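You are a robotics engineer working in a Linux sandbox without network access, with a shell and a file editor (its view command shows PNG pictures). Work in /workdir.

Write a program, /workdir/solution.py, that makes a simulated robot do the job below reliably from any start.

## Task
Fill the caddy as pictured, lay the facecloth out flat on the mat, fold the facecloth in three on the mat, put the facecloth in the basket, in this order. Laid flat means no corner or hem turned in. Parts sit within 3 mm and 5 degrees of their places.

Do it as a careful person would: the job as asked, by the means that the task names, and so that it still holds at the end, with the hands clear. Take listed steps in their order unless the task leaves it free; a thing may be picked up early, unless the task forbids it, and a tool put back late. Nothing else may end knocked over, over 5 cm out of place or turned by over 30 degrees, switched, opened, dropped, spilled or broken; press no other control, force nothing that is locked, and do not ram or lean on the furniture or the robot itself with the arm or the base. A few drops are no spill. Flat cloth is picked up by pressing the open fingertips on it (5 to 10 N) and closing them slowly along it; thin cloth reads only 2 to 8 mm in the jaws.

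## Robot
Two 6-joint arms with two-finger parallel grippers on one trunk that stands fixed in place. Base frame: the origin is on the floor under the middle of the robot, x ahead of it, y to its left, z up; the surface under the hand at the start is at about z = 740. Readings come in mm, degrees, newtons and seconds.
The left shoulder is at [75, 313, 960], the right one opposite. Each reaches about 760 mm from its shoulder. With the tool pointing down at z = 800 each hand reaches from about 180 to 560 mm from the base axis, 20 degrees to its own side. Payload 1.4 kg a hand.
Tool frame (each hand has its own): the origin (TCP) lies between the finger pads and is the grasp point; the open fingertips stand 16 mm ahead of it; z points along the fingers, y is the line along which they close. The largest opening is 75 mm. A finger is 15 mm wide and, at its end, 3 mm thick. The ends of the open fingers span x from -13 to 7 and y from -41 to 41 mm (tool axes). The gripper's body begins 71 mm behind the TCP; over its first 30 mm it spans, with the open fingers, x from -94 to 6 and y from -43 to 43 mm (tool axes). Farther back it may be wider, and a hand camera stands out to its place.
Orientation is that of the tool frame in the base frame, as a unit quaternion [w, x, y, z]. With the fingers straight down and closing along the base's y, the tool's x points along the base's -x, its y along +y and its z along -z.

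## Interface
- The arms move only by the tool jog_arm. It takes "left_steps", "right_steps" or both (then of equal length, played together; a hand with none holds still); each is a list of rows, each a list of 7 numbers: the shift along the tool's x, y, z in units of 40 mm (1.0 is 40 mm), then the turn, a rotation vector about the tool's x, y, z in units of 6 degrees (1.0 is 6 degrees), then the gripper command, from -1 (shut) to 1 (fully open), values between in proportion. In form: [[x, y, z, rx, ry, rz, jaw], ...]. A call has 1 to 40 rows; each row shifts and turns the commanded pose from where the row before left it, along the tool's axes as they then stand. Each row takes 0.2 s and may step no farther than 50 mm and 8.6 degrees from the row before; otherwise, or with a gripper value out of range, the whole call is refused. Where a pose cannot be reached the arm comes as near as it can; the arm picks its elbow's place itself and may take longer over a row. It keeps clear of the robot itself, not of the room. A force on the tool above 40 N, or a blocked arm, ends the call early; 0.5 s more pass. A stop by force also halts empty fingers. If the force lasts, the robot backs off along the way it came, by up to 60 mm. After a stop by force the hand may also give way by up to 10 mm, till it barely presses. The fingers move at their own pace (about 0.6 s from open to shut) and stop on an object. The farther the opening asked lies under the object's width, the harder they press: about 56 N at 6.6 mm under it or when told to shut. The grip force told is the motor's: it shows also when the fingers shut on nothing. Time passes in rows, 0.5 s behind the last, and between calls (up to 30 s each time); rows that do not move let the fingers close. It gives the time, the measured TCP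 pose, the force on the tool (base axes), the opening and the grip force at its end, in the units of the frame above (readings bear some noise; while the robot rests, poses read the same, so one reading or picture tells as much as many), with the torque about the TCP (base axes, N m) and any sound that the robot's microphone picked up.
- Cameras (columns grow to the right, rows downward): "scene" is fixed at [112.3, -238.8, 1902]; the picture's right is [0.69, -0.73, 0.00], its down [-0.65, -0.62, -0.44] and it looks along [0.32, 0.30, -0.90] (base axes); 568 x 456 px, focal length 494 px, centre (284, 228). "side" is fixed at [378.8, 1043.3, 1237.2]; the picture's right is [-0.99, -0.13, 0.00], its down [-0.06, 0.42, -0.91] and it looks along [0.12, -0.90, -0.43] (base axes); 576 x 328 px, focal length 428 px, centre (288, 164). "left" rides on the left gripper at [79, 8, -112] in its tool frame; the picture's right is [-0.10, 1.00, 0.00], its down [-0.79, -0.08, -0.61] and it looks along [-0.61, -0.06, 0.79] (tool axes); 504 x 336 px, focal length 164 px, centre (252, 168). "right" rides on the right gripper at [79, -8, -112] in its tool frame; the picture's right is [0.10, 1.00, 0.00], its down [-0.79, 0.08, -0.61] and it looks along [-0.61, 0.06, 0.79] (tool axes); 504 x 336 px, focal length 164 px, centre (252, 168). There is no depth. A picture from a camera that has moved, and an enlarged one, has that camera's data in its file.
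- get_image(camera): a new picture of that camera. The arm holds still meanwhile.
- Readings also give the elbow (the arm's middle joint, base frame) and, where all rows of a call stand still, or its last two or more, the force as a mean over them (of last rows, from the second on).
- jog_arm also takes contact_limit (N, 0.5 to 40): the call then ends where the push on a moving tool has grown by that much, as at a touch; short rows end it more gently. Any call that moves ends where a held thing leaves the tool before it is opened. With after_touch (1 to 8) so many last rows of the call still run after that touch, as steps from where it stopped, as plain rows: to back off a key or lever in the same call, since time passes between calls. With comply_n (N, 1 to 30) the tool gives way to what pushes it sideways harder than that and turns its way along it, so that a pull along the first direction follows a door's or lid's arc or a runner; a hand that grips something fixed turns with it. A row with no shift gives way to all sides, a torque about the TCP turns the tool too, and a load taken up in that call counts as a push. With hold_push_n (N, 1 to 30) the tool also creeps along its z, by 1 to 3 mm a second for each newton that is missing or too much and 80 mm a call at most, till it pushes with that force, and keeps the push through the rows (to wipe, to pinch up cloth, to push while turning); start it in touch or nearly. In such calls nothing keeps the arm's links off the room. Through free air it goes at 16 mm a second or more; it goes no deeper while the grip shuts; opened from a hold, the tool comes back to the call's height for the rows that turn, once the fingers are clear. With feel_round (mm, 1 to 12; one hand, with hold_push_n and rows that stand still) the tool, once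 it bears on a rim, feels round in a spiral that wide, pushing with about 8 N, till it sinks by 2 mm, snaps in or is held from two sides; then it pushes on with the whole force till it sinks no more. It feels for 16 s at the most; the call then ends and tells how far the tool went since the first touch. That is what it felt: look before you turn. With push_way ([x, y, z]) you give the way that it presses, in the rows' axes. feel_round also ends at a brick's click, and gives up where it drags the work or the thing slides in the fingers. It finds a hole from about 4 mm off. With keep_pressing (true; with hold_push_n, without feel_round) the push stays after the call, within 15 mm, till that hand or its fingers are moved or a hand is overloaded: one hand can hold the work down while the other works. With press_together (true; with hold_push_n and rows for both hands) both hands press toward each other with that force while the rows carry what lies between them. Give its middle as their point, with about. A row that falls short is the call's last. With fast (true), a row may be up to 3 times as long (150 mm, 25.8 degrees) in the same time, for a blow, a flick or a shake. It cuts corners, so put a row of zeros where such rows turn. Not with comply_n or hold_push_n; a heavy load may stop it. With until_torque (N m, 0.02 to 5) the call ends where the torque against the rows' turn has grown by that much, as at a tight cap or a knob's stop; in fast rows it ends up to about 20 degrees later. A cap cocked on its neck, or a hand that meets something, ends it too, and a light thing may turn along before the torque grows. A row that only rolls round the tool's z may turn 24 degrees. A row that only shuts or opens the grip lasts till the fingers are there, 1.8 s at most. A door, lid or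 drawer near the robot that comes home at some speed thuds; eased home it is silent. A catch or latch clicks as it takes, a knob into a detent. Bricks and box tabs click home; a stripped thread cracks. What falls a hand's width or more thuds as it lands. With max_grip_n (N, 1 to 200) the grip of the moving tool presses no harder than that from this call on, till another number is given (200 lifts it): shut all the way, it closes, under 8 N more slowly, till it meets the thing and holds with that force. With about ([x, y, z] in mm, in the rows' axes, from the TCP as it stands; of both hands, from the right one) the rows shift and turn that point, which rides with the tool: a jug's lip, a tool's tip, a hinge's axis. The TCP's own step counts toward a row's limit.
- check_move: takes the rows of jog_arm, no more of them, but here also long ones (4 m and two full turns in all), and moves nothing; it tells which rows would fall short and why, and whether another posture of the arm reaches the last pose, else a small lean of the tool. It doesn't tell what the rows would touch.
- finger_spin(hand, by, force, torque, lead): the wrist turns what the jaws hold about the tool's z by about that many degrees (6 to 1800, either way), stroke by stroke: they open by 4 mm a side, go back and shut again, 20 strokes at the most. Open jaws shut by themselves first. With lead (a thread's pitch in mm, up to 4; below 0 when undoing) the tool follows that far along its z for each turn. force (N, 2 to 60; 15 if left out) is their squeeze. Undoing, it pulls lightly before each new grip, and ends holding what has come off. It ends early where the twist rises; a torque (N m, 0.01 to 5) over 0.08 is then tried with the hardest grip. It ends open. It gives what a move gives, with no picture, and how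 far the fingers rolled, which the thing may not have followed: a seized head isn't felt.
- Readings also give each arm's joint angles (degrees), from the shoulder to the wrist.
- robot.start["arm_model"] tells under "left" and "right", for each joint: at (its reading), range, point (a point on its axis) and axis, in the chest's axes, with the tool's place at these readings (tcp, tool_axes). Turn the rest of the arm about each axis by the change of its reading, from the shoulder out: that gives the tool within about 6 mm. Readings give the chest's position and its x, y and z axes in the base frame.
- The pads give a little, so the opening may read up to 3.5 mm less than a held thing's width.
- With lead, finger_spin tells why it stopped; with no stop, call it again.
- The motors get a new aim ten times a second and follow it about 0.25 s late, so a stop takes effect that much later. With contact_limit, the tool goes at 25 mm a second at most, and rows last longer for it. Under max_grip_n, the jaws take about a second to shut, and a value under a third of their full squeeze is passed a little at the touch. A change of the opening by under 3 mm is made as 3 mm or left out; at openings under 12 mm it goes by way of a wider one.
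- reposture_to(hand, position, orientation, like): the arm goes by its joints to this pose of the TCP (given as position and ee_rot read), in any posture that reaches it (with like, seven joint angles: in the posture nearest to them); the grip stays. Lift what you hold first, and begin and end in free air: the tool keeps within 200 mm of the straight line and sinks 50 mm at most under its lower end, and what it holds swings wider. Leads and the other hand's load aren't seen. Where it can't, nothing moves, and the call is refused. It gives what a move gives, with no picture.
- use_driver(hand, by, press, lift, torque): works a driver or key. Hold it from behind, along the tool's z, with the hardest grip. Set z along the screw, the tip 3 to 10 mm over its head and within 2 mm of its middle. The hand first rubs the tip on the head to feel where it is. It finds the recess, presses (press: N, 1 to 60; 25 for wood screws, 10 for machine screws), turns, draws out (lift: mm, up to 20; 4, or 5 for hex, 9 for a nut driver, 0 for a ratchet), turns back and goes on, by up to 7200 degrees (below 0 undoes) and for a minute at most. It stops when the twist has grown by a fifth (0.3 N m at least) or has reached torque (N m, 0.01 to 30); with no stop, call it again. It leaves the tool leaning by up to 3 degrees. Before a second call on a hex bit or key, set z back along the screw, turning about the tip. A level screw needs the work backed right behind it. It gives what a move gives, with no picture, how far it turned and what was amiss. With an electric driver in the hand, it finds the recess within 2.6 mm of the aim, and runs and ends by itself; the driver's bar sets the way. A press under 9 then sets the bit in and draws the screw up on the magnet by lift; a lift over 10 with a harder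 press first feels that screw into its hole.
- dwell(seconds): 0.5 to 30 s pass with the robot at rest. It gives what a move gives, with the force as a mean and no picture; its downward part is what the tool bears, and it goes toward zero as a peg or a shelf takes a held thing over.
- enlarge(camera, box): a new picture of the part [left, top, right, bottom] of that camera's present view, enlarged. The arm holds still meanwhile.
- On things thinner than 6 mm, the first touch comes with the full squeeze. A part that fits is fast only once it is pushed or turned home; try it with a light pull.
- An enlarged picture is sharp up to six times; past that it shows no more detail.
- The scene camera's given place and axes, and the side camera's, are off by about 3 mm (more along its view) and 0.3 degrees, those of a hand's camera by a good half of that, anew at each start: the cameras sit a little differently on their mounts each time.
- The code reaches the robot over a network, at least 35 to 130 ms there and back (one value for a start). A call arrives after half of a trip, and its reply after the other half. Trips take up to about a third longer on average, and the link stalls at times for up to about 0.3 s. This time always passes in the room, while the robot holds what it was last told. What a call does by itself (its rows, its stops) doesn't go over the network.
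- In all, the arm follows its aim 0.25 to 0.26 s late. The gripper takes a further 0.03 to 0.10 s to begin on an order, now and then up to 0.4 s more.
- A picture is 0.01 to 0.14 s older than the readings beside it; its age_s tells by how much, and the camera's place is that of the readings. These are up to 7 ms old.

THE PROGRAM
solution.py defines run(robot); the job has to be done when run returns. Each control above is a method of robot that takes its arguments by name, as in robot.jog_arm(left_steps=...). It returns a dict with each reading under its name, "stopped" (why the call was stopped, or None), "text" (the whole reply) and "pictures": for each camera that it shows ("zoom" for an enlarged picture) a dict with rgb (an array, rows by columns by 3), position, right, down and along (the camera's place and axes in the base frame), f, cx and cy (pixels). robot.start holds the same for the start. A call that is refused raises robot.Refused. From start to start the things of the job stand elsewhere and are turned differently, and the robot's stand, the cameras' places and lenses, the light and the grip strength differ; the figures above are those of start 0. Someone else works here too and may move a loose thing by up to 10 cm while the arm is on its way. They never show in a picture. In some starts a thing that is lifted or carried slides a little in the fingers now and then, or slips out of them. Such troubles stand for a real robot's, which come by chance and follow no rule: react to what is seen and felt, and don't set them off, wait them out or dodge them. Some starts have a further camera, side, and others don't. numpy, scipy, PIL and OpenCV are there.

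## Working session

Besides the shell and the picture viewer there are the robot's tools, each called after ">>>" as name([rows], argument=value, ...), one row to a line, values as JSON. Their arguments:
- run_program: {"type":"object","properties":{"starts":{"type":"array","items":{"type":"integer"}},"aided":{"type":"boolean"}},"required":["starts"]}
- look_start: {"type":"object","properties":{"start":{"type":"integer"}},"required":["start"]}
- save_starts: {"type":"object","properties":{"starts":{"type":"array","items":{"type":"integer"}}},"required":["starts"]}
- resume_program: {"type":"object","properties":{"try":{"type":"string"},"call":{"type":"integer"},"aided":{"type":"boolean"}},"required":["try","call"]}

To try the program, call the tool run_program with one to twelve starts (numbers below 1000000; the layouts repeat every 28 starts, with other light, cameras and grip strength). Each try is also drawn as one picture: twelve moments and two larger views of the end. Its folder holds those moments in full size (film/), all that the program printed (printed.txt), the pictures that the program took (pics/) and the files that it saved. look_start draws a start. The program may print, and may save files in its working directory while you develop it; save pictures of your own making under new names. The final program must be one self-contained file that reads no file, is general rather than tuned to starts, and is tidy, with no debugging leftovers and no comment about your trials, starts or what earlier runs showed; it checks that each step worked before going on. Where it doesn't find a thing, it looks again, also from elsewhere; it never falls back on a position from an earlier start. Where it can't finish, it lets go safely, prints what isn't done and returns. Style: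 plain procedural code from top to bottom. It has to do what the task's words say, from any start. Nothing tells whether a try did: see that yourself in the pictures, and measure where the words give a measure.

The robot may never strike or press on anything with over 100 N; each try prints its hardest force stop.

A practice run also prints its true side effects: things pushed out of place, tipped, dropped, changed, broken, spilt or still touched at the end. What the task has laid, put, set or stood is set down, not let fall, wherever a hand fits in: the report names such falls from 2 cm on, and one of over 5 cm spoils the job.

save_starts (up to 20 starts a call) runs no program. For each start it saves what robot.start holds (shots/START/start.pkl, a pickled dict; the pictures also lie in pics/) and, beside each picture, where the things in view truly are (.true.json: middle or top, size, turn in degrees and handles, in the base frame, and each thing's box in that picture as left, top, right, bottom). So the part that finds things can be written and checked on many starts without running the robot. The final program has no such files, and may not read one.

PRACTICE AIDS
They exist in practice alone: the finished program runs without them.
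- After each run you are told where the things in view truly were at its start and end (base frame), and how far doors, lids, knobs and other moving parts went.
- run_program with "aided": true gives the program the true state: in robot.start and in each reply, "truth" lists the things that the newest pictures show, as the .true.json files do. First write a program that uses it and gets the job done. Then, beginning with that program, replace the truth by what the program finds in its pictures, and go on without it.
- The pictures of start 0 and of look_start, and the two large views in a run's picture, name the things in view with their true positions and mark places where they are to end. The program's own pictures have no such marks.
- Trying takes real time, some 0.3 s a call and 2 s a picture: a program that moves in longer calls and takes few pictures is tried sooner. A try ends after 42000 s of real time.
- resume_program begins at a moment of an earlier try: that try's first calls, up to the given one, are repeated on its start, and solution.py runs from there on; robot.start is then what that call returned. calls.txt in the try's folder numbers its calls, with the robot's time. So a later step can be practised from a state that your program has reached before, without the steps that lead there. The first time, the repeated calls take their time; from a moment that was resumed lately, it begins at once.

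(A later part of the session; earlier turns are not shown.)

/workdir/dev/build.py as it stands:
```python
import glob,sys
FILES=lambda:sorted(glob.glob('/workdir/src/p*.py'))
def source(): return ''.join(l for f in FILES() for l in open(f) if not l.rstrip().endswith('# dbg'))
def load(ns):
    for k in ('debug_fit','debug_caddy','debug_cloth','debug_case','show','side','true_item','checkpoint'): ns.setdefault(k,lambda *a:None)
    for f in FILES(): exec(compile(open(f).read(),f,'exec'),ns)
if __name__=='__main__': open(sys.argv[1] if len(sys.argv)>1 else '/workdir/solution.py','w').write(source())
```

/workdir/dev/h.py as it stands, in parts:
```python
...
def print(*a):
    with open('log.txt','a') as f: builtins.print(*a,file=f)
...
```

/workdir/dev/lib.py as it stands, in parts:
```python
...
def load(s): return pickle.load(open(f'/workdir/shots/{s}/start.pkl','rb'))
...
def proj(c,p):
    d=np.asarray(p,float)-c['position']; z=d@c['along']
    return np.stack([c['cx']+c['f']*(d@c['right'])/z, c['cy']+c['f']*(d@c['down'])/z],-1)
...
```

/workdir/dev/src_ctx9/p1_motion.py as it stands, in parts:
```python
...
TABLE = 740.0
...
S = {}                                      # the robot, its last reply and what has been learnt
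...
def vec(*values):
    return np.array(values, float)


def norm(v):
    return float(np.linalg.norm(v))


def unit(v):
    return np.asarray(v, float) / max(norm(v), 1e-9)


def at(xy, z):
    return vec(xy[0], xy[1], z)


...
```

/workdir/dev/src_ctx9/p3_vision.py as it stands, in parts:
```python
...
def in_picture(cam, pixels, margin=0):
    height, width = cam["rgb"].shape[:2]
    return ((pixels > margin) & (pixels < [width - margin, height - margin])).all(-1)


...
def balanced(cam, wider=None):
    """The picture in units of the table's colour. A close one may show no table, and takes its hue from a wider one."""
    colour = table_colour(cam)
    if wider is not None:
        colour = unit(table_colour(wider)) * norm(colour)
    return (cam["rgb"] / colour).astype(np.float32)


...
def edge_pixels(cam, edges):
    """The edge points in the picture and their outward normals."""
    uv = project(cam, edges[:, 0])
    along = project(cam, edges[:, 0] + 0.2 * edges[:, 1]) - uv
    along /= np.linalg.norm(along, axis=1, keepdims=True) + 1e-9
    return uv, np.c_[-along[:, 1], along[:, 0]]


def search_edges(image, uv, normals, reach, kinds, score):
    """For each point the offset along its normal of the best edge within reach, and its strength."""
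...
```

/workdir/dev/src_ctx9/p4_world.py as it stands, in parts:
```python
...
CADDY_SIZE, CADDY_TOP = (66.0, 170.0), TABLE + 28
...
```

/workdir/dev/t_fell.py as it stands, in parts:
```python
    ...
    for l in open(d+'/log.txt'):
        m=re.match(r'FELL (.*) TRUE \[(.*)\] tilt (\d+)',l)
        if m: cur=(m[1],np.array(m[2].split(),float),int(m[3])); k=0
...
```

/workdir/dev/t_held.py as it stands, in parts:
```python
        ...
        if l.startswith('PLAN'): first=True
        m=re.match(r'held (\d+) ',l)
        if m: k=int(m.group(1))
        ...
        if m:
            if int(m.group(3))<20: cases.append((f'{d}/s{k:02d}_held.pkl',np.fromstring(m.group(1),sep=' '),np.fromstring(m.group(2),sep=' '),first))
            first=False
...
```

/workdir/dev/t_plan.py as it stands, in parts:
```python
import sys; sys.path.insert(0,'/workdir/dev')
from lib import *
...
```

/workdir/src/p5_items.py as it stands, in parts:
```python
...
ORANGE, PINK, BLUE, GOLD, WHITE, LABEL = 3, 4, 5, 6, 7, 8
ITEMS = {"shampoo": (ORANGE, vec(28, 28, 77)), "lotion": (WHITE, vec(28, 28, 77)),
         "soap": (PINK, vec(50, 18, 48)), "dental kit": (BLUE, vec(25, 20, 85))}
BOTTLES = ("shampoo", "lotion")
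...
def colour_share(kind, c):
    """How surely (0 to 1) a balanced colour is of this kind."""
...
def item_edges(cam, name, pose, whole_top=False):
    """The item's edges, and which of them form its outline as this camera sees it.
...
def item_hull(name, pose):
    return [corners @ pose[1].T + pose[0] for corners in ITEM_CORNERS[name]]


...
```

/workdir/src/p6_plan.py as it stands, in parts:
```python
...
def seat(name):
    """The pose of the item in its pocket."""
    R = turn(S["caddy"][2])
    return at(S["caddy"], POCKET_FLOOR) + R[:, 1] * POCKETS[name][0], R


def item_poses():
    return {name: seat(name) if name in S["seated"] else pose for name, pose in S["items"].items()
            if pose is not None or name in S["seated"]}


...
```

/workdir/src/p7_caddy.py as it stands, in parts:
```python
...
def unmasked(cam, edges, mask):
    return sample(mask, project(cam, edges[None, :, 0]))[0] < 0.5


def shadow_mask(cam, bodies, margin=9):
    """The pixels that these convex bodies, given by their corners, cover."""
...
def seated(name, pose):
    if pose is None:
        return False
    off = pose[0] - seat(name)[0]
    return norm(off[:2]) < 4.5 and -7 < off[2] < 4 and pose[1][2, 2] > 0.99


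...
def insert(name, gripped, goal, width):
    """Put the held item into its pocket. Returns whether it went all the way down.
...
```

>>> run_program(starts=[1012,312,314,315,318,319,320,321,322,323,324,325], aided=true)

```text
start 1012: the program ran to its end; ended at 510 s after 332 calls; force stops 0; side effects: none; picture: runs/037_start1012/film.png
truly, at the start (base frame, mm): orange shampoo bottle middle [414.0, 233.0, 778.0], turned -97.0 degrees; white lotion bottle middle [334.0, 325.0, 778.0], turned 19.0 degrees; pink soap pack middle [267.0, 381.0, 764.0], turned -25.0 degrees; blue dental kit middle [404.0, 354.0, 782.0], turned -105.0 degrees; facecloth middle [358.0, -360.0, 766.0], its own corners [[361.0, -352.0, 742.0], [385.0, -454.0, 747.0], [410.0, -402.0, 797.0], [290.0, -248.0, 743.0]], 23% lying open; mat top [420.0, 10.0, 744.0], turned -90.0 degrees; basket top [538.0, -372.0, 744.0], turned -81.0 degrees; onyx caddy middle [500.0, 310.0, 754.0], turned -90.0 degrees; basket middle [538.0, -372.0, 756.0], turned -81.0 degrees
truly, at the end (base frame, mm): orange shampoo bottle middle [500.0, 373.0, 784.0], turned -71.0 degrees; white lotion bottle middle [500.0, 330.0, 784.0], turned 19.0 degrees; pink soap pack middle [499.0, 291.0, 770.0], turned -90.0 degrees; blue dental kit middle [500.0, 249.0, 788.0], turned -90.0 degrees; facecloth middle [544.0, -375.0, 753.0], its own corners [[615.0, -508.0, 747.0], [573.0, -229.0, 747.0], [481.0, -241.0, 759.0], [517.0, -519.0, 762.0]], 36% lying open; mat top [420.0, 10.0, 744.0], turned -90.0 degrees; basket top [538.0, -372.0, 744.0], turned -81.0 degrees; spectacle case middle [345.0, -735.0, 753.0], turned -4.0 degrees; perfume middle [425.0, -650.0, 753.0], turned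 2.0 degrees; mailer left inner wall middle [372.0, -851.0, 741.0], turned to 0.0 degrees (shut 90.0, open 0.0); mailer left front ear middle [283.0, -929.0, 741.0], turned to -0.0 degrees (shut 90.0, open 0.0); mailer left wall top middle [372.0, -885.0, 741.0], turned to 0.0 degrees (shut 90.0, open 0.0)
truly, parts that move: mailer left inner wall turns from 90 (shut) to 0 (open) degrees: 0 at the start, 0 to 0 on the way, 0 at the end; mailer left front ear turns from 90 (shut) to 0 (open) degrees: -0 at the start, -0 to -0 on the way, -0 at the end; mailer left wall top turns from 90 (shut) to 0 (open) degrees: 0 at the start, 0 to 0 on the way, 0 at the end

start 312: the program ran to its end; ended at 445 s after 350 calls; force stops 0; side effects: none; picture: runs/037_start312/film.png
truly, at the start (base frame, mm): orange shampoo bottle middle [414.0, 233.0, 778.0], turned -97.0 degrees; white lotion bottle middle [334.0, 325.0, 778.0], turned 19.0 degrees; pink soap pack middle [267.0, 381.0, 764.0], turned -25.0 degrees; blue dental kit middle [404.0, 354.0, 782.0], turned -105.0 degrees; facecloth middle [358.0, -360.0, 766.0], its own corners [[361.0, -352.0, 742.0], [385.0, -454.0, 747.0], [410.0, -402.0, 797.0], [290.0, -248.0, 743.0]], 23% lying open; mat top [420.0, 10.0, 744.0], turned -90.0 degrees; basket top [538.0, -372.0, 744.0], turned -81.0 degrees; basket middle [538.0, -372.0, 756.0], turned -81.0 degrees; onyx caddy middle [500.0, 310.0, 754.0], turned -90.0 degrees
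truly, at the end (base frame, mm): orange shampoo bottle middle [501.0, 372.0, 784.0], turned -143.0 degrees; white lotion bottle middle [500.0, 332.0, 784.0], turned -32.0 degrees; pink soap pack middle [501.0, 290.0, 770.0], turned -90.0 degrees; blue dental kit middle [500.0, 249.0, 788.0], turned 90.0 degrees; facecloth middle [358.0, -360.0, 766.0], its own corners [[361.0, -352.0, 742.0], [385.0, -454.0, 747.0], [410.0, -402.0, 797.0], [290.0, -248.0, 743.0]], 23% lying open; mat top [420.0, 10.0, 744.0], turned -90.0 degrees; basket top [538.0, -372.0, 744.0], turned -81.0 degrees; spectacle case middle [345.0, -735.0, 753.0], turned -4.0 degrees; perfume middle [425.0, -650.0, 753.0], turned 2.0 degrees; mailer left inner wall middle [372.0, -851.0, 741.0], turned to 0.0 degrees (shut 90.0, open 0.0); mailer left front ear middle [283.0, -929.0, 741.0], turned to -0.0 degrees (shut 90.0, open 0.0)
truly, parts that move: mailer left inner wall turns from 90 (shut) to 0 (open) degrees: 0 at the start, 0 to 0 on the way, 0 at the end; mailer left front ear turns from 90 (shut) to 0 (open) degrees: -0 at the start, -0 to -0 on the way, -0 at the end

start 314: the program ran to its end; ended at 405 s after 317 calls; force stops 0; side effects: none; picture: runs/037_start314/film.png
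truly, at the start (base frame, mm): orange shampoo bottle middle [548.0, 449.0, 778.0], turned 27.0 degrees; white lotion bottle middle [459.0, 241.0, 778.0], turned 144.0 degrees; pink soap pack middle [389.0, 329.0, 764.0], turned -141.0 degrees; blue dental kit middle [316.0, 238.0, 782.0], turned -71.0 degrees; facecloth middle [356.0, -328.0, 762.0], its own corners [[366.0, -324.0, 742.0], [356.0, -424.0, 743.0], [349.0, -460.0, 744.0], [310.0, -199.0, 743.0]], 29% lying open; mat top [470.0, 10.0, 744.0], turned -90.0 degrees; basket top [565.0, -376.0, 744.0], turned -94.0 degrees; onyx caddy middle [550.0, 310.0, 754.0], turned -90.0 degrees
truly, at the end (base frame, mm): orange shampoo bottle middle [549.0, 372.0, 784.0], turned 18.0 degrees; white lotion bottle middle [550.0, 332.0, 784.0], turned 12.0 degrees; pink soap pack middle [549.0, 291.0, 771.0], turned -90.0 degrees; blue dental kit middle [549.0, 249.0, 788.0], turned -90.0 degrees; facecloth middle [356.0, -328.0, 762.0], its own corners [[366.0, -324.0, 742.0], [356.0, -424.0, 743.0], [349.0, -460.0, 744.0], [310.0, -199.0, 743.0]], 29% lying open; mat top [470.0, 10.0, 744.0], turned -90.0 degrees; basket top [565.0, -376.0, 744.0], turned -94.0 degrees; spectacle case middle [395.0, -735.0, 753.0], turned -4.0 degrees; perfume middle [475.0, -650.0, 753.0], turned 2.0 degrees; mailer left inner wall middle [422.0, -851.0, 741.0], turned to 0.0 degrees (shut 90.0, open 0.0)
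truly, parts that move: mailer left inner wall turns from 90 (shut) to 0 (open) degrees: 0 at the start, 0 to 0 on the way, 0 at the end

start 315: the program ran to its end; ended at 731 s after 418 calls; force stops 0; side effects: bs shampoo on the floor; picture: runs/037_start315/film.png
truly, at the start (base frame, mm): orange shampoo bottle middle [465.0, 445.0, 778.0], turned 148.0 degrees; white lotion bottle middle [533.0, 375.0, 778.0], turned -13.0 degrees; pink soap pack middle [470.0, 346.0, 764.0], turned 13.0 degrees; blue dental kit middle [405.0, 302.0, 782.0], turned -63.0 degrees; facecloth middle [467.0, -284.0, 763.0], its own corners [[472.0, -281.0, 742.0], [480.0, -379.0, 743.0], [454.0, -412.0, 744.0], [411.0, -165.0, 743.0]], 27% lying open; mat top [520.0, 60.0, 744.0], turned -90.0 degrees; basket top [637.0, -319.0, 744.0], turned -90.0 degrees; onyx caddy middle [600.0, 360.0, 754.0], turned -90.0 degrees
truly, at the end (base frame, mm): orange shampoo bottle middle [300.0, 430.0, 14.0], turned 121.0 degrees; white lotion bottle middle [602.0, 381.0, 784.0], turned -10.0 degrees; pink soap pack middle [601.0, 340.0, 770.0], turned 90.0 degrees; blue dental kit middle [600.0, 299.0, 788.0], turned -90.0 degrees; facecloth middle [467.0, -284.0, 763.0], its own corners [[472.0, -281.0, 742.0], [480.0, -379.0, 743.0], [454.0, -412.0, 744.0], [411.0, -165.0, 743.0]], 27% lying open; mat top [520.0, 60.0, 744.0], turned -90.0 degrees; basket top [637.0, -319.0, 744.0], turned -90.0 degrees; spectacle case middle [445.0, -685.0, 753.0], turned -4.0 degrees; mailer left front ear middle [383.0, -879.0, 741.0], turned to -0.0 degrees (shut 90.0, open 0.0); perfume middle [525.0, -600.0, 753.0], turned 2.0 degrees
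truly, parts that move: mailer left front ear turns from 90 (shut) to 0 (open) degrees: -0 at the start, -0 to -0 on the way, -0 at the end

start 318: the program ran to its end; ended at 646 s after 471 calls; force stops 0; side effects: bs lotion on the floor; picture: runs/037_start318/film.png
truly, at the start (base frame, mm): orange shampoo bottle middle [436.0, 311.0, 778.0], turned -81.0 degrees; white lotion bottle middle [511.0, 362.0, 778.0], turned 28.0 degrees; pink soap pack middle [624.0, 440.0, 764.0], turned 46.0 degrees; blue dental kit middle [412.0, 250.0, 782.0], turned -94.0 degrees; facecloth middle [395.0, -350.0, 761.0], its own corners [[418.0, -337.0, 743.0], [425.0, -442.0, 755.0], [298.0, -463.0, 749.0], [395.0, -217.0, 743.0]], 32% lying open; mat top [520.0, 10.0, 744.0], turned -90.0 degrees; basket top [667.0, -367.0, 744.0], turned -89.0 degrees
truly, at the end (base frame, mm): orange shampoo bottle middle [600.0, 372.0, 784.0], turned -59.0 degrees; white lotion bottle middle [1.0, 423.0, 14.0], turned 91.0 degrees; pink soap pack middle [599.0, 290.0, 770.0], turned -90.0 degrees; blue dental kit middle [601.0, 249.0, 788.0], turned -90.0 degrees; facecloth middle [395.0, -350.0, 761.0], its own corners [[418.0, -337.0, 743.0], [425.0, -442.0, 755.0], [298.0, -463.0, 749.0], [395.0, -217.0, 743.0]], 32% lying open; mat top [520.0, 10.0, 744.0], turned -90.0 degrees; basket top [667.0, -367.0, 744.0], turned -89.0 degrees; spectacle case middle [445.0, -735.0, 753.0], turned -4.0 degrees; perfume middle [525.0, -650.0, 753.0], turned 2.0 degrees

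start 319: the program ran to its end; ended at 371 s after 262 calls; force stops 0; side effects: bs shampoo on the floor; picture: runs/037_start319/film.png
truly, at the start (base frame, mm): orange shampoo bottle middle [533.0, 408.0, 778.0], turned 8.0 degrees; white lotion bottle middle [392.0, 451.0, 778.0], turned 127.0 degrees; pink soap pack middle [506.0, 479.0, 764.0], turned 87.0 degrees; blue dental kit middle [358.0, 265.0, 782.0], turned -89.0 degrees; facecloth middle [399.0, -287.0, 760.0], its own corners [[425.0, -275.0, 743.0], [418.0, -372.0, 744.0], [336.0, -417.0, 769.0], [385.0, -153.0, 743.0]], 32% lying open; mat top [520.0, 60.0, 744.0], turned -90.0 degrees; basket top [595.0, -327.0, 744.0], turned -90.0 degrees; onyx caddy middle [600.0, 360.0, 754.0], turned -90.0 degrees
truly, at the end (base frame, mm): orange shampoo bottle middle [518.0, 514.0, 14.0], turned 138.0 degrees; white lotion bottle middle [599.0, 381.0, 784.0], turned -44.0 degrees; pink soap pack middle [599.0, 340.0, 770.0], turned 90.0 degrees; blue dental kit middle [600.0, 299.0, 788.0], turned -90.0 degrees; facecloth middle [399.0, -287.0, 760.0], its own corners [[425.0, -275.0, 743.0], [418.0, -372.0, 744.0], [336.0, -417.0, 769.0], [385.0, -153.0, 743.0]], 32% lying open; mat top [520.0, 60.0, 744.0], turned -90.0 degrees; basket top [595.0, -327.0, 744.0], turned -90.0 degrees; spectacle case middle [445.0, -685.0, 753.0], turned -4.0 degrees; mailer left front ear middle [383.0, -879.0, 741.0], turned to -0.0 degrees (shut 90.0, open 0.0)
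truly, parts that move: mailer left front ear turns from 90 (shut) to 0 (open) degrees: -0 at the start, -0 to -0 on the way, -0 at the end

start 320: the program ran to its end; ended at 1129 s after 639 calls; force stops 0; side effects: bs shampoo on the floor; bs lotion on the floor; picture: runs/037_start320/film.png
truly, at the start (base frame, mm): orange shampoo bottle middle [384.0, 428.0, 778.0], turned -178.0 degrees; white lotion bottle middle [451.0, 434.0, 778.0], turned 108.0 degrees; pink soap pack middle [428.0, 353.0, 764.0], turned 71.0 degrees; blue dental kit middle [326.0, 353.0, 782.0], turned -95.0 degrees; facecloth middle [407.0, -243.0, 763.0], its own corners [[417.0, -245.0, 742.0], [364.0, -333.0, 745.0], [326.0, -342.0, 743.0], [435.0, -110.0, 743.0]], 28% lying open; mat top [470.0, 110.0, 744.0], turned -90.0 degrees; basket top [575.0, -284.0, 744.0], turned -84.0 degrees; onyx caddy middle [550.0, 410.0, 754.0], turned -90.0 degrees; basket middle [575.0, -284.0, 756.0], turned -84.0 degrees
truly, at the end (base frame, mm): orange shampoo bottle middle [661.0, 590.0, 14.0], turned -138.0 degrees; white lotion bottle middle [-442.0, 833.0, 14.0], turned 127.0 degrees; pink soap pack middle [549.0, 390.0, 770.0], turned 90.0 degrees; blue dental kit middle [549.0, 350.0, 788.0], turned -90.0 degrees; facecloth middle [407.0, -243.0, 763.0], its own corners [[417.0, -245.0, 742.0], [364.0, -333.0, 745.0], [326.0, -342.0, 743.0], [435.0, -110.0, 743.0]], 28% lying open; mat top [470.0, 110.0, 744.0], turned -90.0 degrees; basket top [575.0, -284.0, 744.0], turned -84.0 degrees; spectacle case middle [395.0, -635.0, 753.0], turned -4.0 degrees; mailer left front ear middle [333.0, -829.0, 741.0], turned to -0.0 degrees (shut 90.0,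 open 0.0); mailer left inner wall middle [423.0, -751.0, 741.0], turned to 0.0 degrees (shut 90.0, open 0.0); perfume middle [475.0, -550.0, 753.0], turned 2.0 degrees; mailer left outer wall middle [423.0, -820.0, 741.0], turned to -0.0 degrees (shut 90.0, open 0.0)
truly, parts that move: mailer left inner wall turns from 90 (shut) to 0 (open) degrees: 0 at the start, 0 to 0 on the way, 0 at the end; mailer left outer wall turns from 90 (shut) to 0 (open) degrees: -0 at the start, -0 to -0 on the way, -0 at the end; mailer left front ear turns from 90 (shut) to 0 (open) degrees: -0 at the start, -0 to -0 on the way, -0 at the end

start 321: the program ran to its end; ended at 372 s after 312 calls; force stops 0; side effects: none; picture: runs/037_start321/film.png
truly, at the start (base frame, mm): orange shampoo bottle middle [507.0, 272.0, 778.0], turned -128.0 degrees; white lotion bottle middle [340.0, 234.0, 778.0], turned 34.0 degrees; pink soap pack middle [469.0, 330.0, 764.0], turned -121.0 degrees; blue dental kit middle [479.0, 221.0, 782.0], turned -108.0 degrees; facecloth middle [463.0, -360.0, 762.0], its own corners [[478.0, -358.0, 742.0], [480.0, -455.0, 743.0], [479.0, -490.0, 743.0], [395.0, -241.0, 743.0]], 30% lying open; mat top [520.0, 10.0, 744.0], turned -90.0 degrees; basket top [640.0, -382.0, 744.0], turned -94.0 degrees; onyx caddy middle [600.0, 310.0, 754.0], turned -90.0 degrees
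truly, at the end (base frame, mm): orange shampoo bottle middle [599.0, 371.0, 784.0], turned -18.0 degrees; white lotion bottle middle [631.0, 337.0, 782.0], turned 101.0 degrees; pink soap pack middle [599.0, 290.0, 770.0], turned -90.0 degrees; blue dental kit middle [600.0, 249.0, 788.0], turned -90.0 degrees; facecloth middle [463.0, -360.0, 762.0], its own corners [[478.0, -358.0, 742.0], [480.0, -455.0, 743.0], [479.0, -490.0, 743.0], [395.0, -241.0, 743.0]], 30% lying open; mat top [520.0, 10.0, 744.0], turned -90.0 degrees; basket top [640.0, -382.0, 744.0], turned -94.0 degrees; spectacle case middle [445.0, -735.0, 753.0], turned -4.0 degrees; perfume middle [525.0, -650.0, 753.0], turned 2.0 degrees

start 322: the program ran to its end; ended at 391 s after 295 calls; force stops 0; side effects: none; picture: runs/037_start322/film.png
truly, at the start (base frame, mm): orange shampoo bottle middle [356.0, 324.0, 778.0], turned -154.0 degrees; white lotion bottle middle [462.0, 382.0, 778.0], turned -120.0 degrees; pink soap pack middle [320.0, 178.0, 764.0], turned -6.0 degrees; blue dental kit middle [454.0, 224.0, 782.0], turned -89.0 degrees; facecloth middle [369.0, -428.0, 762.0], its own corners [[387.0, -430.0, 743.0], [365.0, -522.0, 744.0], [399.0, -446.0, 801.0], [360.0, -295.0, 743.0]], 27% lying open; mat top [470.0, -40.0, 744.0], turned -90.0 degrees; basket top [564.0, -407.0, 744.0], turned -95.0 degrees; onyx caddy middle [550.0, 260.0, 754.0], turned -90.0 degrees; basket middle [564.0, -407.0, 756.0], turned -95.0 degrees
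truly, at the end (base frame, mm): orange shampoo bottle middle [551.0, 323.0, 784.0], turned -62.0 degrees; white lotion bottle middle [550.0, 281.0, 784.0], turned 151.0 degrees; pink soap pack middle [549.0, 240.0, 771.0], turned 90.0 degrees; blue dental kit middle [551.0, 199.0, 788.0], turned -90.0 degrees; facecloth middle [369.0, -428.0, 762.0], its own corners [[387.0, -430.0, 743.0], [365.0, -522.0, 744.0], [399.0, -446.0, 801.0], [360.0, -295.0, 743.0]], 27% lying open; mat top [470.0, -40.0, 744.0], turned -90.0 degrees; basket top [564.0, -407.0, 744.0], turned -95.0 degrees; spectacle case middle [395.0, -785.0, 753.0], turned -4.0 degrees; perfume middle [475.0, -700.0, 753.0], turned 2.0 degrees

start 323: the program ran to its end; ended at 377 s after 296 calls; force stops 0; side effects: none; picture: runs/037_start323/film.png
truly, at the start (base frame, mm): orange shampoo bottle middle [305.0, 412.0, 778.0], turned 150.0 degrees; white lotion bottle middle [376.0, 336.0, 778.0], turned 69.0 degrees; pink soap pack middle [450.0, 318.0, 764.0], turned 168.0 degrees; blue dental kit middle [381.0, 226.0, 782.0], turned -84.0 degrees; facecloth middle [353.0, -370.0, 758.0], its own corners [[375.0, -368.0, 743.0], [351.0, -461.0, 743.0], [278.0, -495.0, 746.0], [339.0, -233.0, 743.0]], 36% lying open; mat top [470.0, 10.0, 744.0], turned -90.0 degrees; basket top [591.0, -403.0, 744.0], turned -92.0 degrees; onyx caddy middle [550.0, 310.0, 754.0], turned -90.0 degrees
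truly, at the end (base frame, mm): orange shampoo bottle middle [550.0, 371.0, 784.0], turned -109.0 degrees; white lotion bottle middle [525.0, 338.0, 806.0], turned 69.0 degrees; pink soap pack middle [549.0, 290.0, 770.0], turned 90.0 degrees; blue dental kit middle [549.0, 249.0, 788.0], turned -90.0 degrees; facecloth middle [353.0, -370.0, 758.0], its own corners [[375.0, -368.0, 743.0], [351.0, -461.0, 743.0], [278.0, -495.0, 746.0], [339.0, -233.0, 743.0]], 36% lying open; mat top [470.0, 10.0, 744.0], turned -90.0 degrees; basket top [591.0, -403.0, 744.0], turned -92.0 degrees; spectacle case middle [395.0, -735.0, 753.0], turned -4.0 degrees; perfume middle [475.0, -650.0, 753.0], turned 2.0 degrees

start 324: the program ran to its end; ended at 250 s after 217 calls; force stops 0; side effects: none; picture: runs/037_start324/film.png
truly, at the start (base frame, mm): orange shampoo bottle middle [428.0, 269.0, 778.0], turned 77.0 degrees; white lotion bottle middle [479.0, 369.0, 778.0], turned 1.0 degrees; pink soap pack middle [384.0, 329.0, 764.0], turned -69.0 degrees; blue dental kit middle [359.0, 264.0, 782.0], turned -78.0 degrees; facecloth middle [435.0, -358.0, 761.0], its own corners [[450.0, -361.0, 742.0], [417.0, -453.0, 743.0], [375.0, -480.0, 747.0], [418.0, -224.0, 743.0]], 30% lying open; mat top [470.0, 10.0, 744.0], turned -90.0 degrees; basket top [588.0, -360.0, 744.0], turned -92.0 degrees; onyx caddy middle [550.0, 310.0, 754.0], turned -90.0 degrees; basket middle [588.0, -360.0, 756.0], turned -92.0 degrees
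truly, at the end (base frame, mm): orange shampoo bottle middle [553.0, 372.0, 784.0], turned 95.0 degrees; white lotion bottle middle [552.0, 332.0, 784.0], turned -11.0 degrees; pink soap pack middle [550.0, 291.0, 771.0], turned -91.0 degrees; blue dental kit middle [551.0, 250.0, 788.0], turned -92.0 degrees; facecloth middle [435.0, -358.0, 761.0], its own corners [[450.0, -361.0, 742.0], [417.0, -453.0, 743.0], [375.0, -480.0, 747.0], [418.0, -224.0, 743.0]], 30% lying open; mat top [470.0, 10.0, 744.0], turned -90.0 degrees; basket top [588.0, -360.0, 744.0], turned -92.0 degrees; spectacle case middle [395.0, -735.0, 753.0], turned -4.0 degrees; perfume middle [475.0, -650.0, 753.0], turned 2.0 degrees

start 325: the program ran to its end; ended at 340 s after 279 calls; force stops 0; side effects: none; picture: runs/037_start325/film.png
truly, at the start (base frame, mm): orange shampoo bottle middle [442.0, 368.0, 778.0], turned 79.0 degrees; white lotion bottle middle [305.0, 490.0, 778.0], turned 147.0 degrees; pink soap pack middle [413.0, 493.0, 764.0], turned 115.0 degrees; blue dental kit middle [314.0, 357.0, 782.0], turned -61.0 degrees; facecloth middle [400.0, -274.0, 760.0], its own corners [[423.0, -266.0, 743.0], [426.0, -367.0, 752.0], [297.0, -378.0, 745.0], [397.0, -143.0, 743.0]], 35% lying open; mat top [470.0, 110.0, 744.0], turned -90.0 degrees; basket top [600.0, -316.0, 744.0], turned -91.0 degrees; onyx caddy middle [550.0, 410.0, 754.0], turned -90.0 degrees
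truly, at the end (base frame, mm): orange shampoo bottle middle [549.0, 473.0, 784.0], turned 55.0 degrees; white lotion bottle middle [550.0, 431.0, 784.0], turned 104.0 degrees; pink soap pack middle [551.0, 391.0, 770.0], turned 89.0 degrees; blue dental kit middle [550.0, 349.0, 788.0], turned -90.0 degrees; facecloth middle [400.0, -274.0, 760.0], its own corners [[423.0, -266.0, 743.0], [426.0, -367.0, 752.0], [297.0, -378.0, 745.0], [397.0, -143.0, 743.0]], 35% lying open; mat top [470.0, 110.0, 744.0], turned -90.0 degrees; basket top [600.0, -316.0, 744.0], turned -91.0 degrees; spectacle case middle [395.0, -635.0, 753.0], turned -4.0 degrees; mailer left front ear middle [333.0, -829.0, 741.0], turned to -0.0 degrees (shut 90.0, open 0.0); mailer left inner wall middle [422.0, -751.0, 741.0], turned to 0.0 degrees (shut 90.0, open 0.0); perfume middle [475.0, -550.0, 753.0], turned 2.0 degrees; mailer left wall top middle [422.0, -785.0, 741.0], turned to 0.0 degrees (shut 90.0, open 0.0); mailer left outer wall middle [422.0, -820.0, 741.0], turned to -0.0 degrees (shut 90.0, open 0.0)
truly, parts that move: mailer left outer wall turns from 90 (shut) to 0 (open) degrees: -0 at the start, -0 to -0 on the way, -0 at the end; mailer left front ear turns from 90 (shut) to 0 (open) degrees: -0 at the start, -0 to -0 on the way, -0 at the end; mailer left inner wall turns from 90 (shut) to 0 (open) degrees: 0 at the start, 0 to 0 on the way, 0 at the end; mailer left wall top turns from 90 (shut) to 0 (open) degrees: 0 at the start, 0 to 0 on the way, 0 at the end
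```

```bash
cd /workdir; cp dev/final_v3.py solution.py; R=$(ls runs | tail -1 | cut -c1-3); for d in runs/${R}_start3*; do echo "== $d"; grep -E "^(FELL [sld]|RESULT)" $d/log.txt | sed -e 's/  */ /g' -e 's/TRUE//' -e 's/ yaw.*//' | paste -sd' ' | sed 's/FELL/\nFELL/g' | grep . | cut -c1-130; done
```

```text
== runs/037_start312
FELL shampoo  [-95. 37. -52.5] tilt 90 RESULT shampoo True 183  [ 1. 0. -22.5] tilt 0 
FELL lotion  [-190. -121. -52.5] tilt 90 RESULT lotion True 65  [ 0. 1. -22.5] tilt 0 
FELL soap  [-11. -16. 0.] tilt 0 RESULT soap True 34  [ 1. -1. -22.] tilt 0 RESULT dental kit True 61  [ 0. -1. -22.5] tilt 0
== runs/037_start314
FELL shampoo  [-20. 11. -0.5] tilt 0 RESULT shampoo True 50  [ -1. 0. -22.5] tilt 0 
FELL lotion  [-148. -127. -52.5] tilt 90 RESULT lotion True 100  [ 0. 1. -22.5] tilt 0 
FELL soap  [-82. 27. -27.] tilt 90 RESULT soap True 32  [ -1. 0. -21.] tilt 90 
FELL dental kit  [-48. 20. -28.5] tilt 35 RESULT dental kit True 95  [ -1. -1. -22.5] tilt 0
== runs/037_start315
FELL shampoo  [-300. 8. -792.5] tilt 90 RESULT shampoo False 352  [-300. 8. -792.5] tilt 90 
FELL lotion  [-25. -16. -0.5] tilt 0 RESULT lotion True 77  [ 1. 0. -22.5] tilt 0 
FELL soap  [-71. -14. -28.] tilt 0 RESULT soap True 67  [ 1. -1. -22.] tilt 0 
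FELL dental kit  [-17. -10. -0.5] tilt 0 RESULT dental kit True 53  [ 0. -1. -22.5] tilt 0
== runs/037_start318
FELL shampoo  [-14. 8. -0.5] tilt 0 RESULT shampoo True 36  [ 0. -1. -22.5] tilt 0 
FELL lotion  [-599. 92. -792.5] tilt 90 RESULT lotion False 170  [-599. 92. -792.5] tilt 90 
FELL soap  [-112. 30. -43.] tilt 90 RESULT soap True 158  [ -1. -1. -22.] tilt 0 
FELL dental kit  [-52. 1. -38.5] tilt 61 RESULT dental kit True 130  [ 1. -1. -22.5] tilt 0
== runs/037_start319
FELL shampoo  [-62. -22. -40.5] tilt 69 RESULT shampoo True 110  [ -82. 92. -792.5] tilt 90 
FELL lotion  [-97. 3. -52.5] tilt 90 RESULT lotion True 66  [ -1. 0. -22.5] tilt 0 
FELL soap  [-90. 30. -28.] tilt 0 RESULT soap True 36  [ -1. -1. -22.] tilt 0 
FELL dental kit  [-49. 6. -28.5] tilt 0 RESULT dental kit True 33  [ 0. -1. -22.5] tilt 0
== runs/037_start320
FELL shampoo  [ 111. 118. -792.5] tilt 90 RESULT shampoo False 324  [ 111. 118. -792.5] tilt 90 
FELL lotion  [-769. 101. -792.5] tilt 90 RESULT lotion False 414  [-992. 402. -792.5] tilt 90 RESULT soap True 84  [ 0. -1. -22.] 
FELL dental kit  [-49. 12. -37.5] tilt 59 RESULT dental kit True 147  [ -1. 0. -22.5] tilt 0
== runs/037_start321
FELL shampoo  [-61. -3. -39.5] tilt 68 RESULT shampoo True 106  [ -1. -1. -22.5] tilt 0 
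FELL lotion  [ 31. 6. -24.5] tilt 90 RESULT lotion True 72  [ 31. 6. -24.5] tilt 90 
FELL soap  [-112. 21. -28.] tilt 0 RESULT soap True 30  [ -1. -1. -22.] tilt 0 
FELL dental kit  [-21. -12. -0.5] tilt 0 RESULT dental kit True 36  [ 0. -1. -22.5] tilt 0
== runs/037_start322
FELL shampoo  [-99. -2. -52.5] tilt 90 RESULT shampoo True 67  [ 1. 1. -22.5] tilt 0 
FELL lotion  [-74. -17. -28.5] tilt 0 RESULT lotion True 36  [ 0. 0. -22.5] tilt 0 
FELL soap  [-83. 7. -27.] tilt 90 RESULT soap True 62  [ -1. -1. -21.] tilt 90 
FELL dental kit  [-49. 20. -28.5] tilt 35 RESULT dental kit True 91  [ 1. -1. -22.5] tilt 0
== runs/037_start323
FELL shampoo  [-75. -24. -52.5] tilt 90 RESULT shampoo True 135  [ 0. -1. -22.5] tilt 0 
FELL lotion  [-25. 7. -0.5] tilt 0 RESULT lotion True 9  [-25. 7. -0.5] tilt 0 
FELL soap  [-102. -2. -28.] tilt 0 RESULT soap True 30  [ -1. -1. -22.] tilt 0 
FELL dental kit  [-84. 0. -58.5] tilt 90 RESULT dental kit True 86  [ -1. -1. -22.5] tilt 180
== runs/037_start324
FELL shampoo  [-29. -15. -0.5] tilt 0 RESULT shampoo True 43  [ -1. 0. -22.5] tilt 0 
FELL lotion  [-52. 16. -28.5] tilt 0 RESULT lotion True 30  [ -1.4 1. -22.5] tilt 0 
FELL soap  [-86.7 5. -27. ] tilt 90 RESULT soap True 27  [ -2.7 -0. -21. ] tilt 90 
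FELL dental kit  [-56. 14. -28.5] tilt 0 RESULT dental kit True 30  [ -1. -0. -22.5] tilt 0
== runs/037_start325
FELL shampoo  [-66. 4. -28.5] tilt 0 RESULT shampoo True 29  [ -1. 1. -22.5] tilt 0 
FELL lotion  [-50. 5. -28.5] tilt 0 RESULT lotion True 30  [ -1. 0. -22.5] tilt 0 
FELL soap  [-94. 19. -28.] tilt 0 RESULT soap True 48  [ 1. 0. -22.] tilt 0 
FELL dental kit  [-50. 4. -38.5] tilt 62 RESULT dental kit True 110  [ 0. -1. -22.5] tilt 0
```

```bash
cd /workdir; part(){ awk -v a="^FELL $2" -v b="^RESULT $2" '$0~a{p=1} p{print} $0~b{p=0}' runs/037_start$1/log.txt | grep -vE "^( touch| slid| right|caddy \[|gripped|swept|sunk|FELL SHORT)" | awk -v n="$2" '!/^search/ || index($0,n)' | sed -e 's/array//g' -e 's/  */ /g' | cut -c1-150 | $3; echo; }; part 319 shampoo "head -24";  part 319 shampoo "tail -10"; part 321 lotion "tail -11"; part 323 lotion "tail -11"
```

```text
FELL shampoo TRUE [-62. -22. -40.5] tilt 69 yaw 9.0
search 7 shampoo None 0.33
search 11 shampoo None 0.33
search 12 shampoo (([502.3, 415. , 752.3]), ([55.2, 35.2, 58.2])) 0.35
search 13 shampoo None 0.33
PLAN shampoo False -25 12 [383.6 84.7 758. ] False 52.5
sight 14 shampoo (([498.8, 416.6, 752.9]), ([61.2, 41.5, 59.2])) 0.93
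SET DOWN
STOPPED 70.7 stopped in row 13 (left hand): the held thing left the tool; the commanded pose is now the measured one 16 {'left': (([432.2, 193.4, 786.
carry 45 stopped in row 13 (left hand): the held thing left the tool; the commanded pose is now the measured one 0.0 TRUE [-234. -72. -52.5] tilt 90 y
search 15 shampoo None 0.33
search 19 shampoo None 0.33
search 20 shampoo None 0.33
search 21 shampoo None 0.33
 fits [0.15, 0.23, 0.25]
held 22 shampoo (([592.8, 423.6, 745.7]), ([-0.2, -1.1, 0.2])) 0.23
caddy fit [-0.49, -0.58, -1.37, 0.03, 0.13, -0.05] 120 147
seated shampoo None TRUE [ -82. 92. -792.5] tilt 90 yaw 138.0
NO STEP shampoo absent None TRUE [ -82. 92. -792.5] tilt 90 yaw 138.0
search 23 shampoo None 0.33
search 27 shampoo None 0.33
search 28 shampoo None 0.33
search 29 shampoo None 0.33
 fits [0.12, 0.04, 0.12]

search 37 shampoo None 0.33
 fits [0.15, 0.08, 0.33]
held 38 shampoo (([590.4, 423.3, 745. ]), ([ 0.4, -2.7, 0.3])) 0.33
caddy fit [-0.48, -0.5, -1.16, 0.0, 0.09, -0.09] 120 145
seated shampoo (([-4. , -1.8, -2.1]), ([ 0.4, -2.6, 0.2])) TRUE [ -82. 92. -792.5] tilt 90 yaw 138.0
 fits [0.27, 0.15, 0.12]
held 39 shampoo (([593.7, 424.2, 746. ]), ([ 0.5, -0.2, 0.1])) 0.27
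caddy fit [-0.54, -1.21, -0.53, 0.18, 0.05, -0.02] 193 193
seated shampoo (([-0.7, -1.6, -0.5]), ([ 0.6, -0.1, 0.1])) TRUE [ -82. 92. -792.5] tilt 90 yaw 138.0
RESULT shampoo True 110 TRUE [ -82. 92. -792.5] tilt 90 yaw 138.0

search 56 lotion (([594.9, 330.8, 781.9]), ([64.2, 76.7, 76.7])) 0.73
search 57 lotion (([595. , 330.6, 782. ]), ([64.1, 76.7, 76.7])) 0.85
 fits [0.5, 0.69, 0.68]
held 60 lotion (([602.2, 333.2, 746.3]), ([ 2.8, 0.6, -0.2])) 0.69
caddy fit [0.1, 0.19, -0.29, 0.25, 0.18, -0.1] 146 167
seated lotion (([-0.1, 2.4, -0. ]), ([ 3. , 0.7, -0.3])) TRUE [ 31. 6. -24.5] tilt 90 yaw 101.0
 fits [0.42, 0.27, 0.32]
held 61 lotion (([602.3, 330.8, 746. ]), ([ 0.8, -0.5, -0.2])) 0.42
caddy fit [0.44, -0.45, -0.73, -0.01, 0.09, -0.27] 161 174
seated lotion (([ 0.3, -0.6, -0.7]), ([ 0.8, -0.4, -0.5])) TRUE [ 31. 6. -24.5] tilt 90 yaw 101.0
RESULT lotion True 72 TRUE [ 31. 6. -24.5] tilt 90 yaw 101.0

FELL lotion TRUE [-25. 7. -0.5] tilt 0 yaw 69.0
search 36 lotion (([530. , 334.5, 767.9]), ([ 0. , 0. , -1.6])) 0.85
 fits [0.04, 0.04, 0.52]
held 39 lotion (([552.7, 322.8, 745. ]), ([ 3.8, -0.5, 0.1])) 0.52
caddy fit [0.38, -0.96, -1.52, 0.12, 0.1, -0.05] 121 178
seated lotion (([-1.5, -5.6, -2.5]), ([ 3.9, -0.4, 0.1])) TRUE [-25. 7. -0.5] tilt 0 yaw 69.0
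 fits [0.15, 0.52, 0.4]
held 40 lotion (([552.3, 327.7, 744.6]), ([ 0.6, -4.4, 0.2])) 0.52
caddy fit [-0.01, -1.12, -1.02, 0.19, 0.05, -0.05] 140 178
seated lotion (([-2.3, -0.8, -2.4]), ([ 0.8, -4.3, 0.1])) TRUE [-25. 7. -0.5] tilt 0 yaw 69.0
RESULT lotion True 9 TRUE [-25. 7. -0.5] tilt 0 yaw 69.0
```

```bash
cd /workdir; cat > dev/t_seat3.py <<'EOF'
# features of true and false pocket sightings
import sys,re; sys.path.insert(0,'/workdir/dev')
from lib import *
import build,time,builtins; build.load(globals())
from multiprocessing import Pool
np.set_printoptions(precision=2,suppress=True,linewidth=200)
jobs=[]
for d in sorted(glob.glob('runs/0[23]*')):
    if not glob.glob(d+'/log.txt') or int(d[5:8])<20: continue
    k=None
    for l in open(d+'/log.txt'):
        m=re.match(r'held (\d+)',l)
        if m: k=int(m[1])
        if l.startswith('seated'):
            m=re.search(r'TRUE \[(.*)\] tilt (\d+)',l); t=np.array(m[1].split(),float) if m else None
            true=None if t is None else bool(norm(t[:2])<4.5 and abs(t[2]+22)<3)
            jobs.append((f'{d}/s{k:02d}_held.pkl',true))
def one(j):
    f,true=j; D=pickle.load(open(f,'rb')); n=D['name']; S.update(caddy=D['caddy'],mat=D['mat'],items=D['items'],seated=D['seated']); cam=D['cam']; im=balanced(cam); pose=D['pose']
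    if true is None: true=True if seated(n,pose) else None
    pivot=at(seat(n)[0],CADDY_TOP); others=[h for o,p in item_poses().items() if o!=n for h in item_hull(o,p)]
    front=shadow_mask(cam,[h for h in others if (pivot-h.mean(0))[:2]@unit((pivot-cam['position'])[:2])>25])
    _,e,kinds,v=item_edges(cam,n,pose); v=v&(e[:,0,2]>CADDY_TOP+2)&unmasked(cam,e,front); uv,nn=edge_pixels(cam,e); v&=in_picture(cam,uv,4)
    if v.sum()<6: return f[5:-9],n,true,seated(n,pose),np.zeros(4)
    off,st=search_edges(im,uv[v],nn[v],2.5,kinds[v],item_score); found=(st>0.5)&(np.abs(off)<1.5); k=kinds[v]
    body=found[k!=GOLD].mean(); cap=found[k==GOLD].mean() if (k==GOLD).any() else 0
    def area(i,kind,zmin):
        h=item_hull(n,pose)[i].copy(); h[:,2]=np.maximum(h[:,2],zmin); m=cv2.erode(shadow_mask(cam,[h],1),np.ones((5,5)))>0; m&=front<0.5
        return (colour_share(kind,im[m])>0.5).mean() if m.any() else 0
    return f[5:-9],n,true,seated(n,pose),vec(body,cap,area(0,ITEMS[n][0],TABLE+50 if n in BOTTLES else CADDY_TOP+3),area(1,GOLD,0) if n in BOTTLES else 0)
with Pool(8) as P: R=P.map(one,jobs)
builtins.print('body edges, cap edges, body area, cap area')
for n in ITEMS:
    r=np.array([x[4] for x in R if x[1]==n and x[2]]); builtins.print(n,len(r),'min',r.min(0),'3%',np.percentile(r,3,0),'med',np.median(r,0))
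    for x in R:
        if x[1]==n and x[2] is False and x[3]: builtins.print('   FALSE',x[0],x[4])
    builtins.print('   true but not judged seated:',[x[0] for x in R if x[1]==n and x[2] and not x[3]])
EOF
OMP_NUM_THREADS=1 python3 dev/t_seat3.py
```

```text
body edges, cap edges, body area, cap area
shampoo 76 min [0.42 0.73 0.48 0.5 ] 3% [0.5  0.84 0.49 0.53] med [0.8  0.98 0.57 0.97]
   FALSE 036_start312/s10 [0.08 0.   0.17 0.04]
   FALSE 036_start312/s16 [0.08 0.   0.17 0.03]
   FALSE 036_start314/s10 [0.48 0.44 0.29 0.89]
   FALSE 036_start316/s12 [0.15 0.   0.   0.  ]
   FALSE 036_start317/s12 [0.12 0.   0.29 0.04]
   FALSE 036_start318/s12 [0.58 0.   0.79 0.  ]
   FALSE 037_start314/s10 [0.08 0.   0.19 0.04]
   FALSE 037_start315/s14 [0.12 0.   0.   0.  ]
   FALSE 037_start315/s22 [0.12 0.   0.   0.  ]
   FALSE 037_start315/s30 [0.08 0.   0.   0.  ]
   FALSE 037_start315/s38 [0.08 0.   0.   0.  ]
   FALSE 037_start315/s46 [0.12 0.   0.   0.  ]
   FALSE 037_start315/s54 [0.08 0.   0.   0.  ]
   FALSE 037_start315/s62 [0.08 0.   0.   0.  ]
   FALSE 037_start315/s70 [0.08 0.   0.   0.  ]
   FALSE 037_start315/s78 [0.12 0.   0.   0.  ]
   FALSE 037_start315/s86 [0.12 0.   0.   0.  ]
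   FALSE 037_start315/s94 [0.12 0.   0.   0.  ]
   FALSE 037_start315/s102 [0.08 0.   0.   0.  ]
   FALSE 037_start318/s11 [0.08 0.   0.22 0.06]
   FALSE 037_start319/s22 [0.31 0.   0.   0.  ]
   FALSE 037_start319/s30 [0.19 0.   0.   0.  ]
   FALSE 037_start319/s38 [0.38 0.   0.   0.01]
   FALSE 037_start319/s39 [0.23 0.   0.   0.  ]
   FALSE 037_start320/s14 [0.19 0.   0.   0.  ]
   FALSE 037_start320/s22 [0.15 0.   0.   0.  ]
   FALSE 037_start320/s30 [0.15 0.   0.   0.  ]
   FALSE 037_start320/s38 [0.19 0.   0.   0.  ]
   FALSE 037_start320/s46 [0.15 0.   0.   0.  ]
   FALSE 037_start320/s54 [0.19 0.   0.   0.  ]
   FALSE 037_start320/s62 [0.12 0.   0.   0.  ]
   FALSE 037_start320/s70 [0.19 0.   0.   0.  ]
   FALSE 037_start320/s78 [0.15 0.   0.   0.  ]
   FALSE 037_start320/s86 [0.12 0.   0.   0.  ]
   FALSE 037_start320/s94 [0.19 0.   0.   0.  ]
   FALSE 037_start320/s102 [0.12 0.   0.   0.  ]
   FALSE 037_start324/s15 [0.08 0.02 0.   0.31]
   true but not judged seated: []
lotion 76 min [0.46 0.73 0.64 0.49] 3% [0.52 0.86 0.65 0.56] med [0.83 0.98 0.76 0.98]
   FALSE 036_start311/s33 [0.36 0.23 0.38 0.55]
   FALSE 036_start312/s27 [0.27 0.   0.67 0.05]
   FALSE 036_start312/s32 [0.31 0.   0.62 0.09]
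   FALSE 036_start314/s18 [0.4  0.46 0.47 0.7 ]
   FALSE 036_start316/s25 [0.15 0.   0.68 0.  ]
   FALSE 036_start316/s51 [0.15 0.   0.67 0.  ]
   FALSE 036_start316/s58 [0.15 0.   0.66 0.  ]
   FALSE 036_start316/s79 [0.15 0.   0.67 0.01]
   FALSE 036_start317/s40 [0.15 0.   0.7  0.02]
   FALSE 036_start317/s46 [0.15 0.   0.7  0.01]
   FALSE 036_start317/s52 [0.19 0.   0.68 0.03]
   FALSE 036_start317/s58 [0.19 0.   0.69 0.02]
   FALSE 036_start317/s64 [0.15 0.   0.68 0.03]
   FALSE 036_start317/s70 [0.12 0.   0.67 0.01]
   FALSE 036_start317/s76 [0.15 0.   0.67 0.01]
   FALSE 036_start317/s82 [0.15 0.   0.67 0.01]
   FALSE 036_start317/s88 [0.15 0.   0.68 0.01]
   FALSE 036_start318/s22 [0.19 0.   0.74 0.01]
   FALSE 036_start318/s28 [0.24 0.   0.78 0.  ]
   FALSE 036_start318/s34 [0.12 0.   0.73 0.01]
   FALSE 036_start318/s40 [0.15 0.   0.77 0.  ]
   FALSE 036_start318/s46 [0.23 0.   0.71 0.02]
   FALSE 036_start318/s52 [0.19 0.   0.73 0.  ]
   FALSE 036_start318/s58 [0.15 0.   0.72 0.  ]
   FALSE 036_start318/s76 [0.04 0.   0.75 0.02]
   FALSE 036_start318/s82 [0.12 0.   0.75 0.01]
   FALSE 036_start318/s88 [0.04 0.   0.77 0.  ]
   FALSE 037_start315/s120 [0.42 0.52 0.39 0.96]
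   FALSE 037_start315/s121 [0.46 0.   0.72 0.01]
   FALSE 037_start318/s24 [0.44 0.   0.71 0.  ]
   FALSE 037_start318/s25 [0.23 0.   0.88 0.01]
   FALSE 037_start318/s30 [0.08 0.   0.76 0.  ]
   FALSE 037_start318/s36 [0.04 0.   0.76 0.  ]
   FALSE 037_start318/s43 [0.   0.   0.76 0.  ]
   FALSE 037_start318/s50 [0.2  0.   0.76 0.  ]
   FALSE 037_start318/s56 [0.16 0.   0.74 0.  ]
   FALSE 037_start318/s74 [0.48 0.   0.71 0.  ]
   FALSE 037_start318/s75 [0.19 0.   0.87 0.  ]
   FALSE 037_start318/s80 [0.48 0.   0.71 0.  ]
   FALSE 037_start318/s81 [0.19 0.   0.89 0.  ]
   FALSE 037_start318/s92 [0.24 0.   0.73 0.  ]
   FALSE 037_start320/s121 [0.23 0.   0.87 0.  ]
   FALSE 037_start320/s134 [0.12 0.   0.88 0.  ]
   FALSE 037_start320/s147 [0.19 0.   0.89 0.  ]
   FALSE 037_start320/s160 [0.31 0.   0.88 0.  ]
   FALSE 037_start320/s173 [0.19 0.   0.87 0.  ]
   FALSE 037_start320/s186 [0.19 0.   0.89 0.  ]
   FALSE 037_start320/s197 [0.27 0.   0.89 0.  ]
   FALSE 037_start320/s210 [0.19 0.   0.92 0.  ]
   FALSE 037_start320/s221 [0.24 0.   0.88 0.  ]
   FALSE 037_start320/s232 [0.23 0.   0.87 0.  ]
   FALSE 037_start320/s245 [0.23 0.   0.88 0.  ]
   FALSE 037_start320/s258 [0.15 0.   0.89 0.  ]
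   FALSE 037_start321/s37 [0.38 0.   1.   0.  ]
   FALSE 037_start321/s42 [0.65 0.   0.99 0.  ]
   FALSE 037_start321/s43 [0.35 0.   1.   0.  ]
   FALSE 037_start321/s48 [0.69 0.   1.   0.  ]
   FALSE 037_start321/s49 [0.46 0.   1.   0.  ]
   FALSE 037_start321/s54 [0.65 0.   1.   0.  ]
   FALSE 037_start321/s55 [0.38 0.   1.   0.  ]
   FALSE 037_start321/s60 [0.69 0.   1.   0.  ]
   FALSE 037_start321/s61 [0.38 0.   1.   0.  ]
   FALSE 037_start323/s40 [0.5  0.5  0.39 0.99]
   true but not judged seated: []
soap 83 min [0.88 0.   0.98 0.  ] 3% [0.94 0.   0.99 0.  ] med [0.99 0.   1.   0.  ]
   FALSE 037_start312/s65 [0.08 0.   0.04 0.  ]
   true but not judged seated: []
dental kit 84 min [0.7  0.   0.93 0.  ] 3% [0.9  0.   0.97 0.  ] med [0.99 0.   1.   0.  ]
   FALSE 036_start311/s49 [0. 0. 0. 0.]
   FALSE 036_start320/s112 [0.   0.   0.04 0.  ]
   FALSE 037_start315/s153 [0.73 0.   1.   0.  ]
   FALSE 037_start321/s73 [0.69 0.   1.   0.  ]
   FALSE 037_start321/s74 [0.18 0.   0.11 0.  ]
   true but not judged seated: []
```

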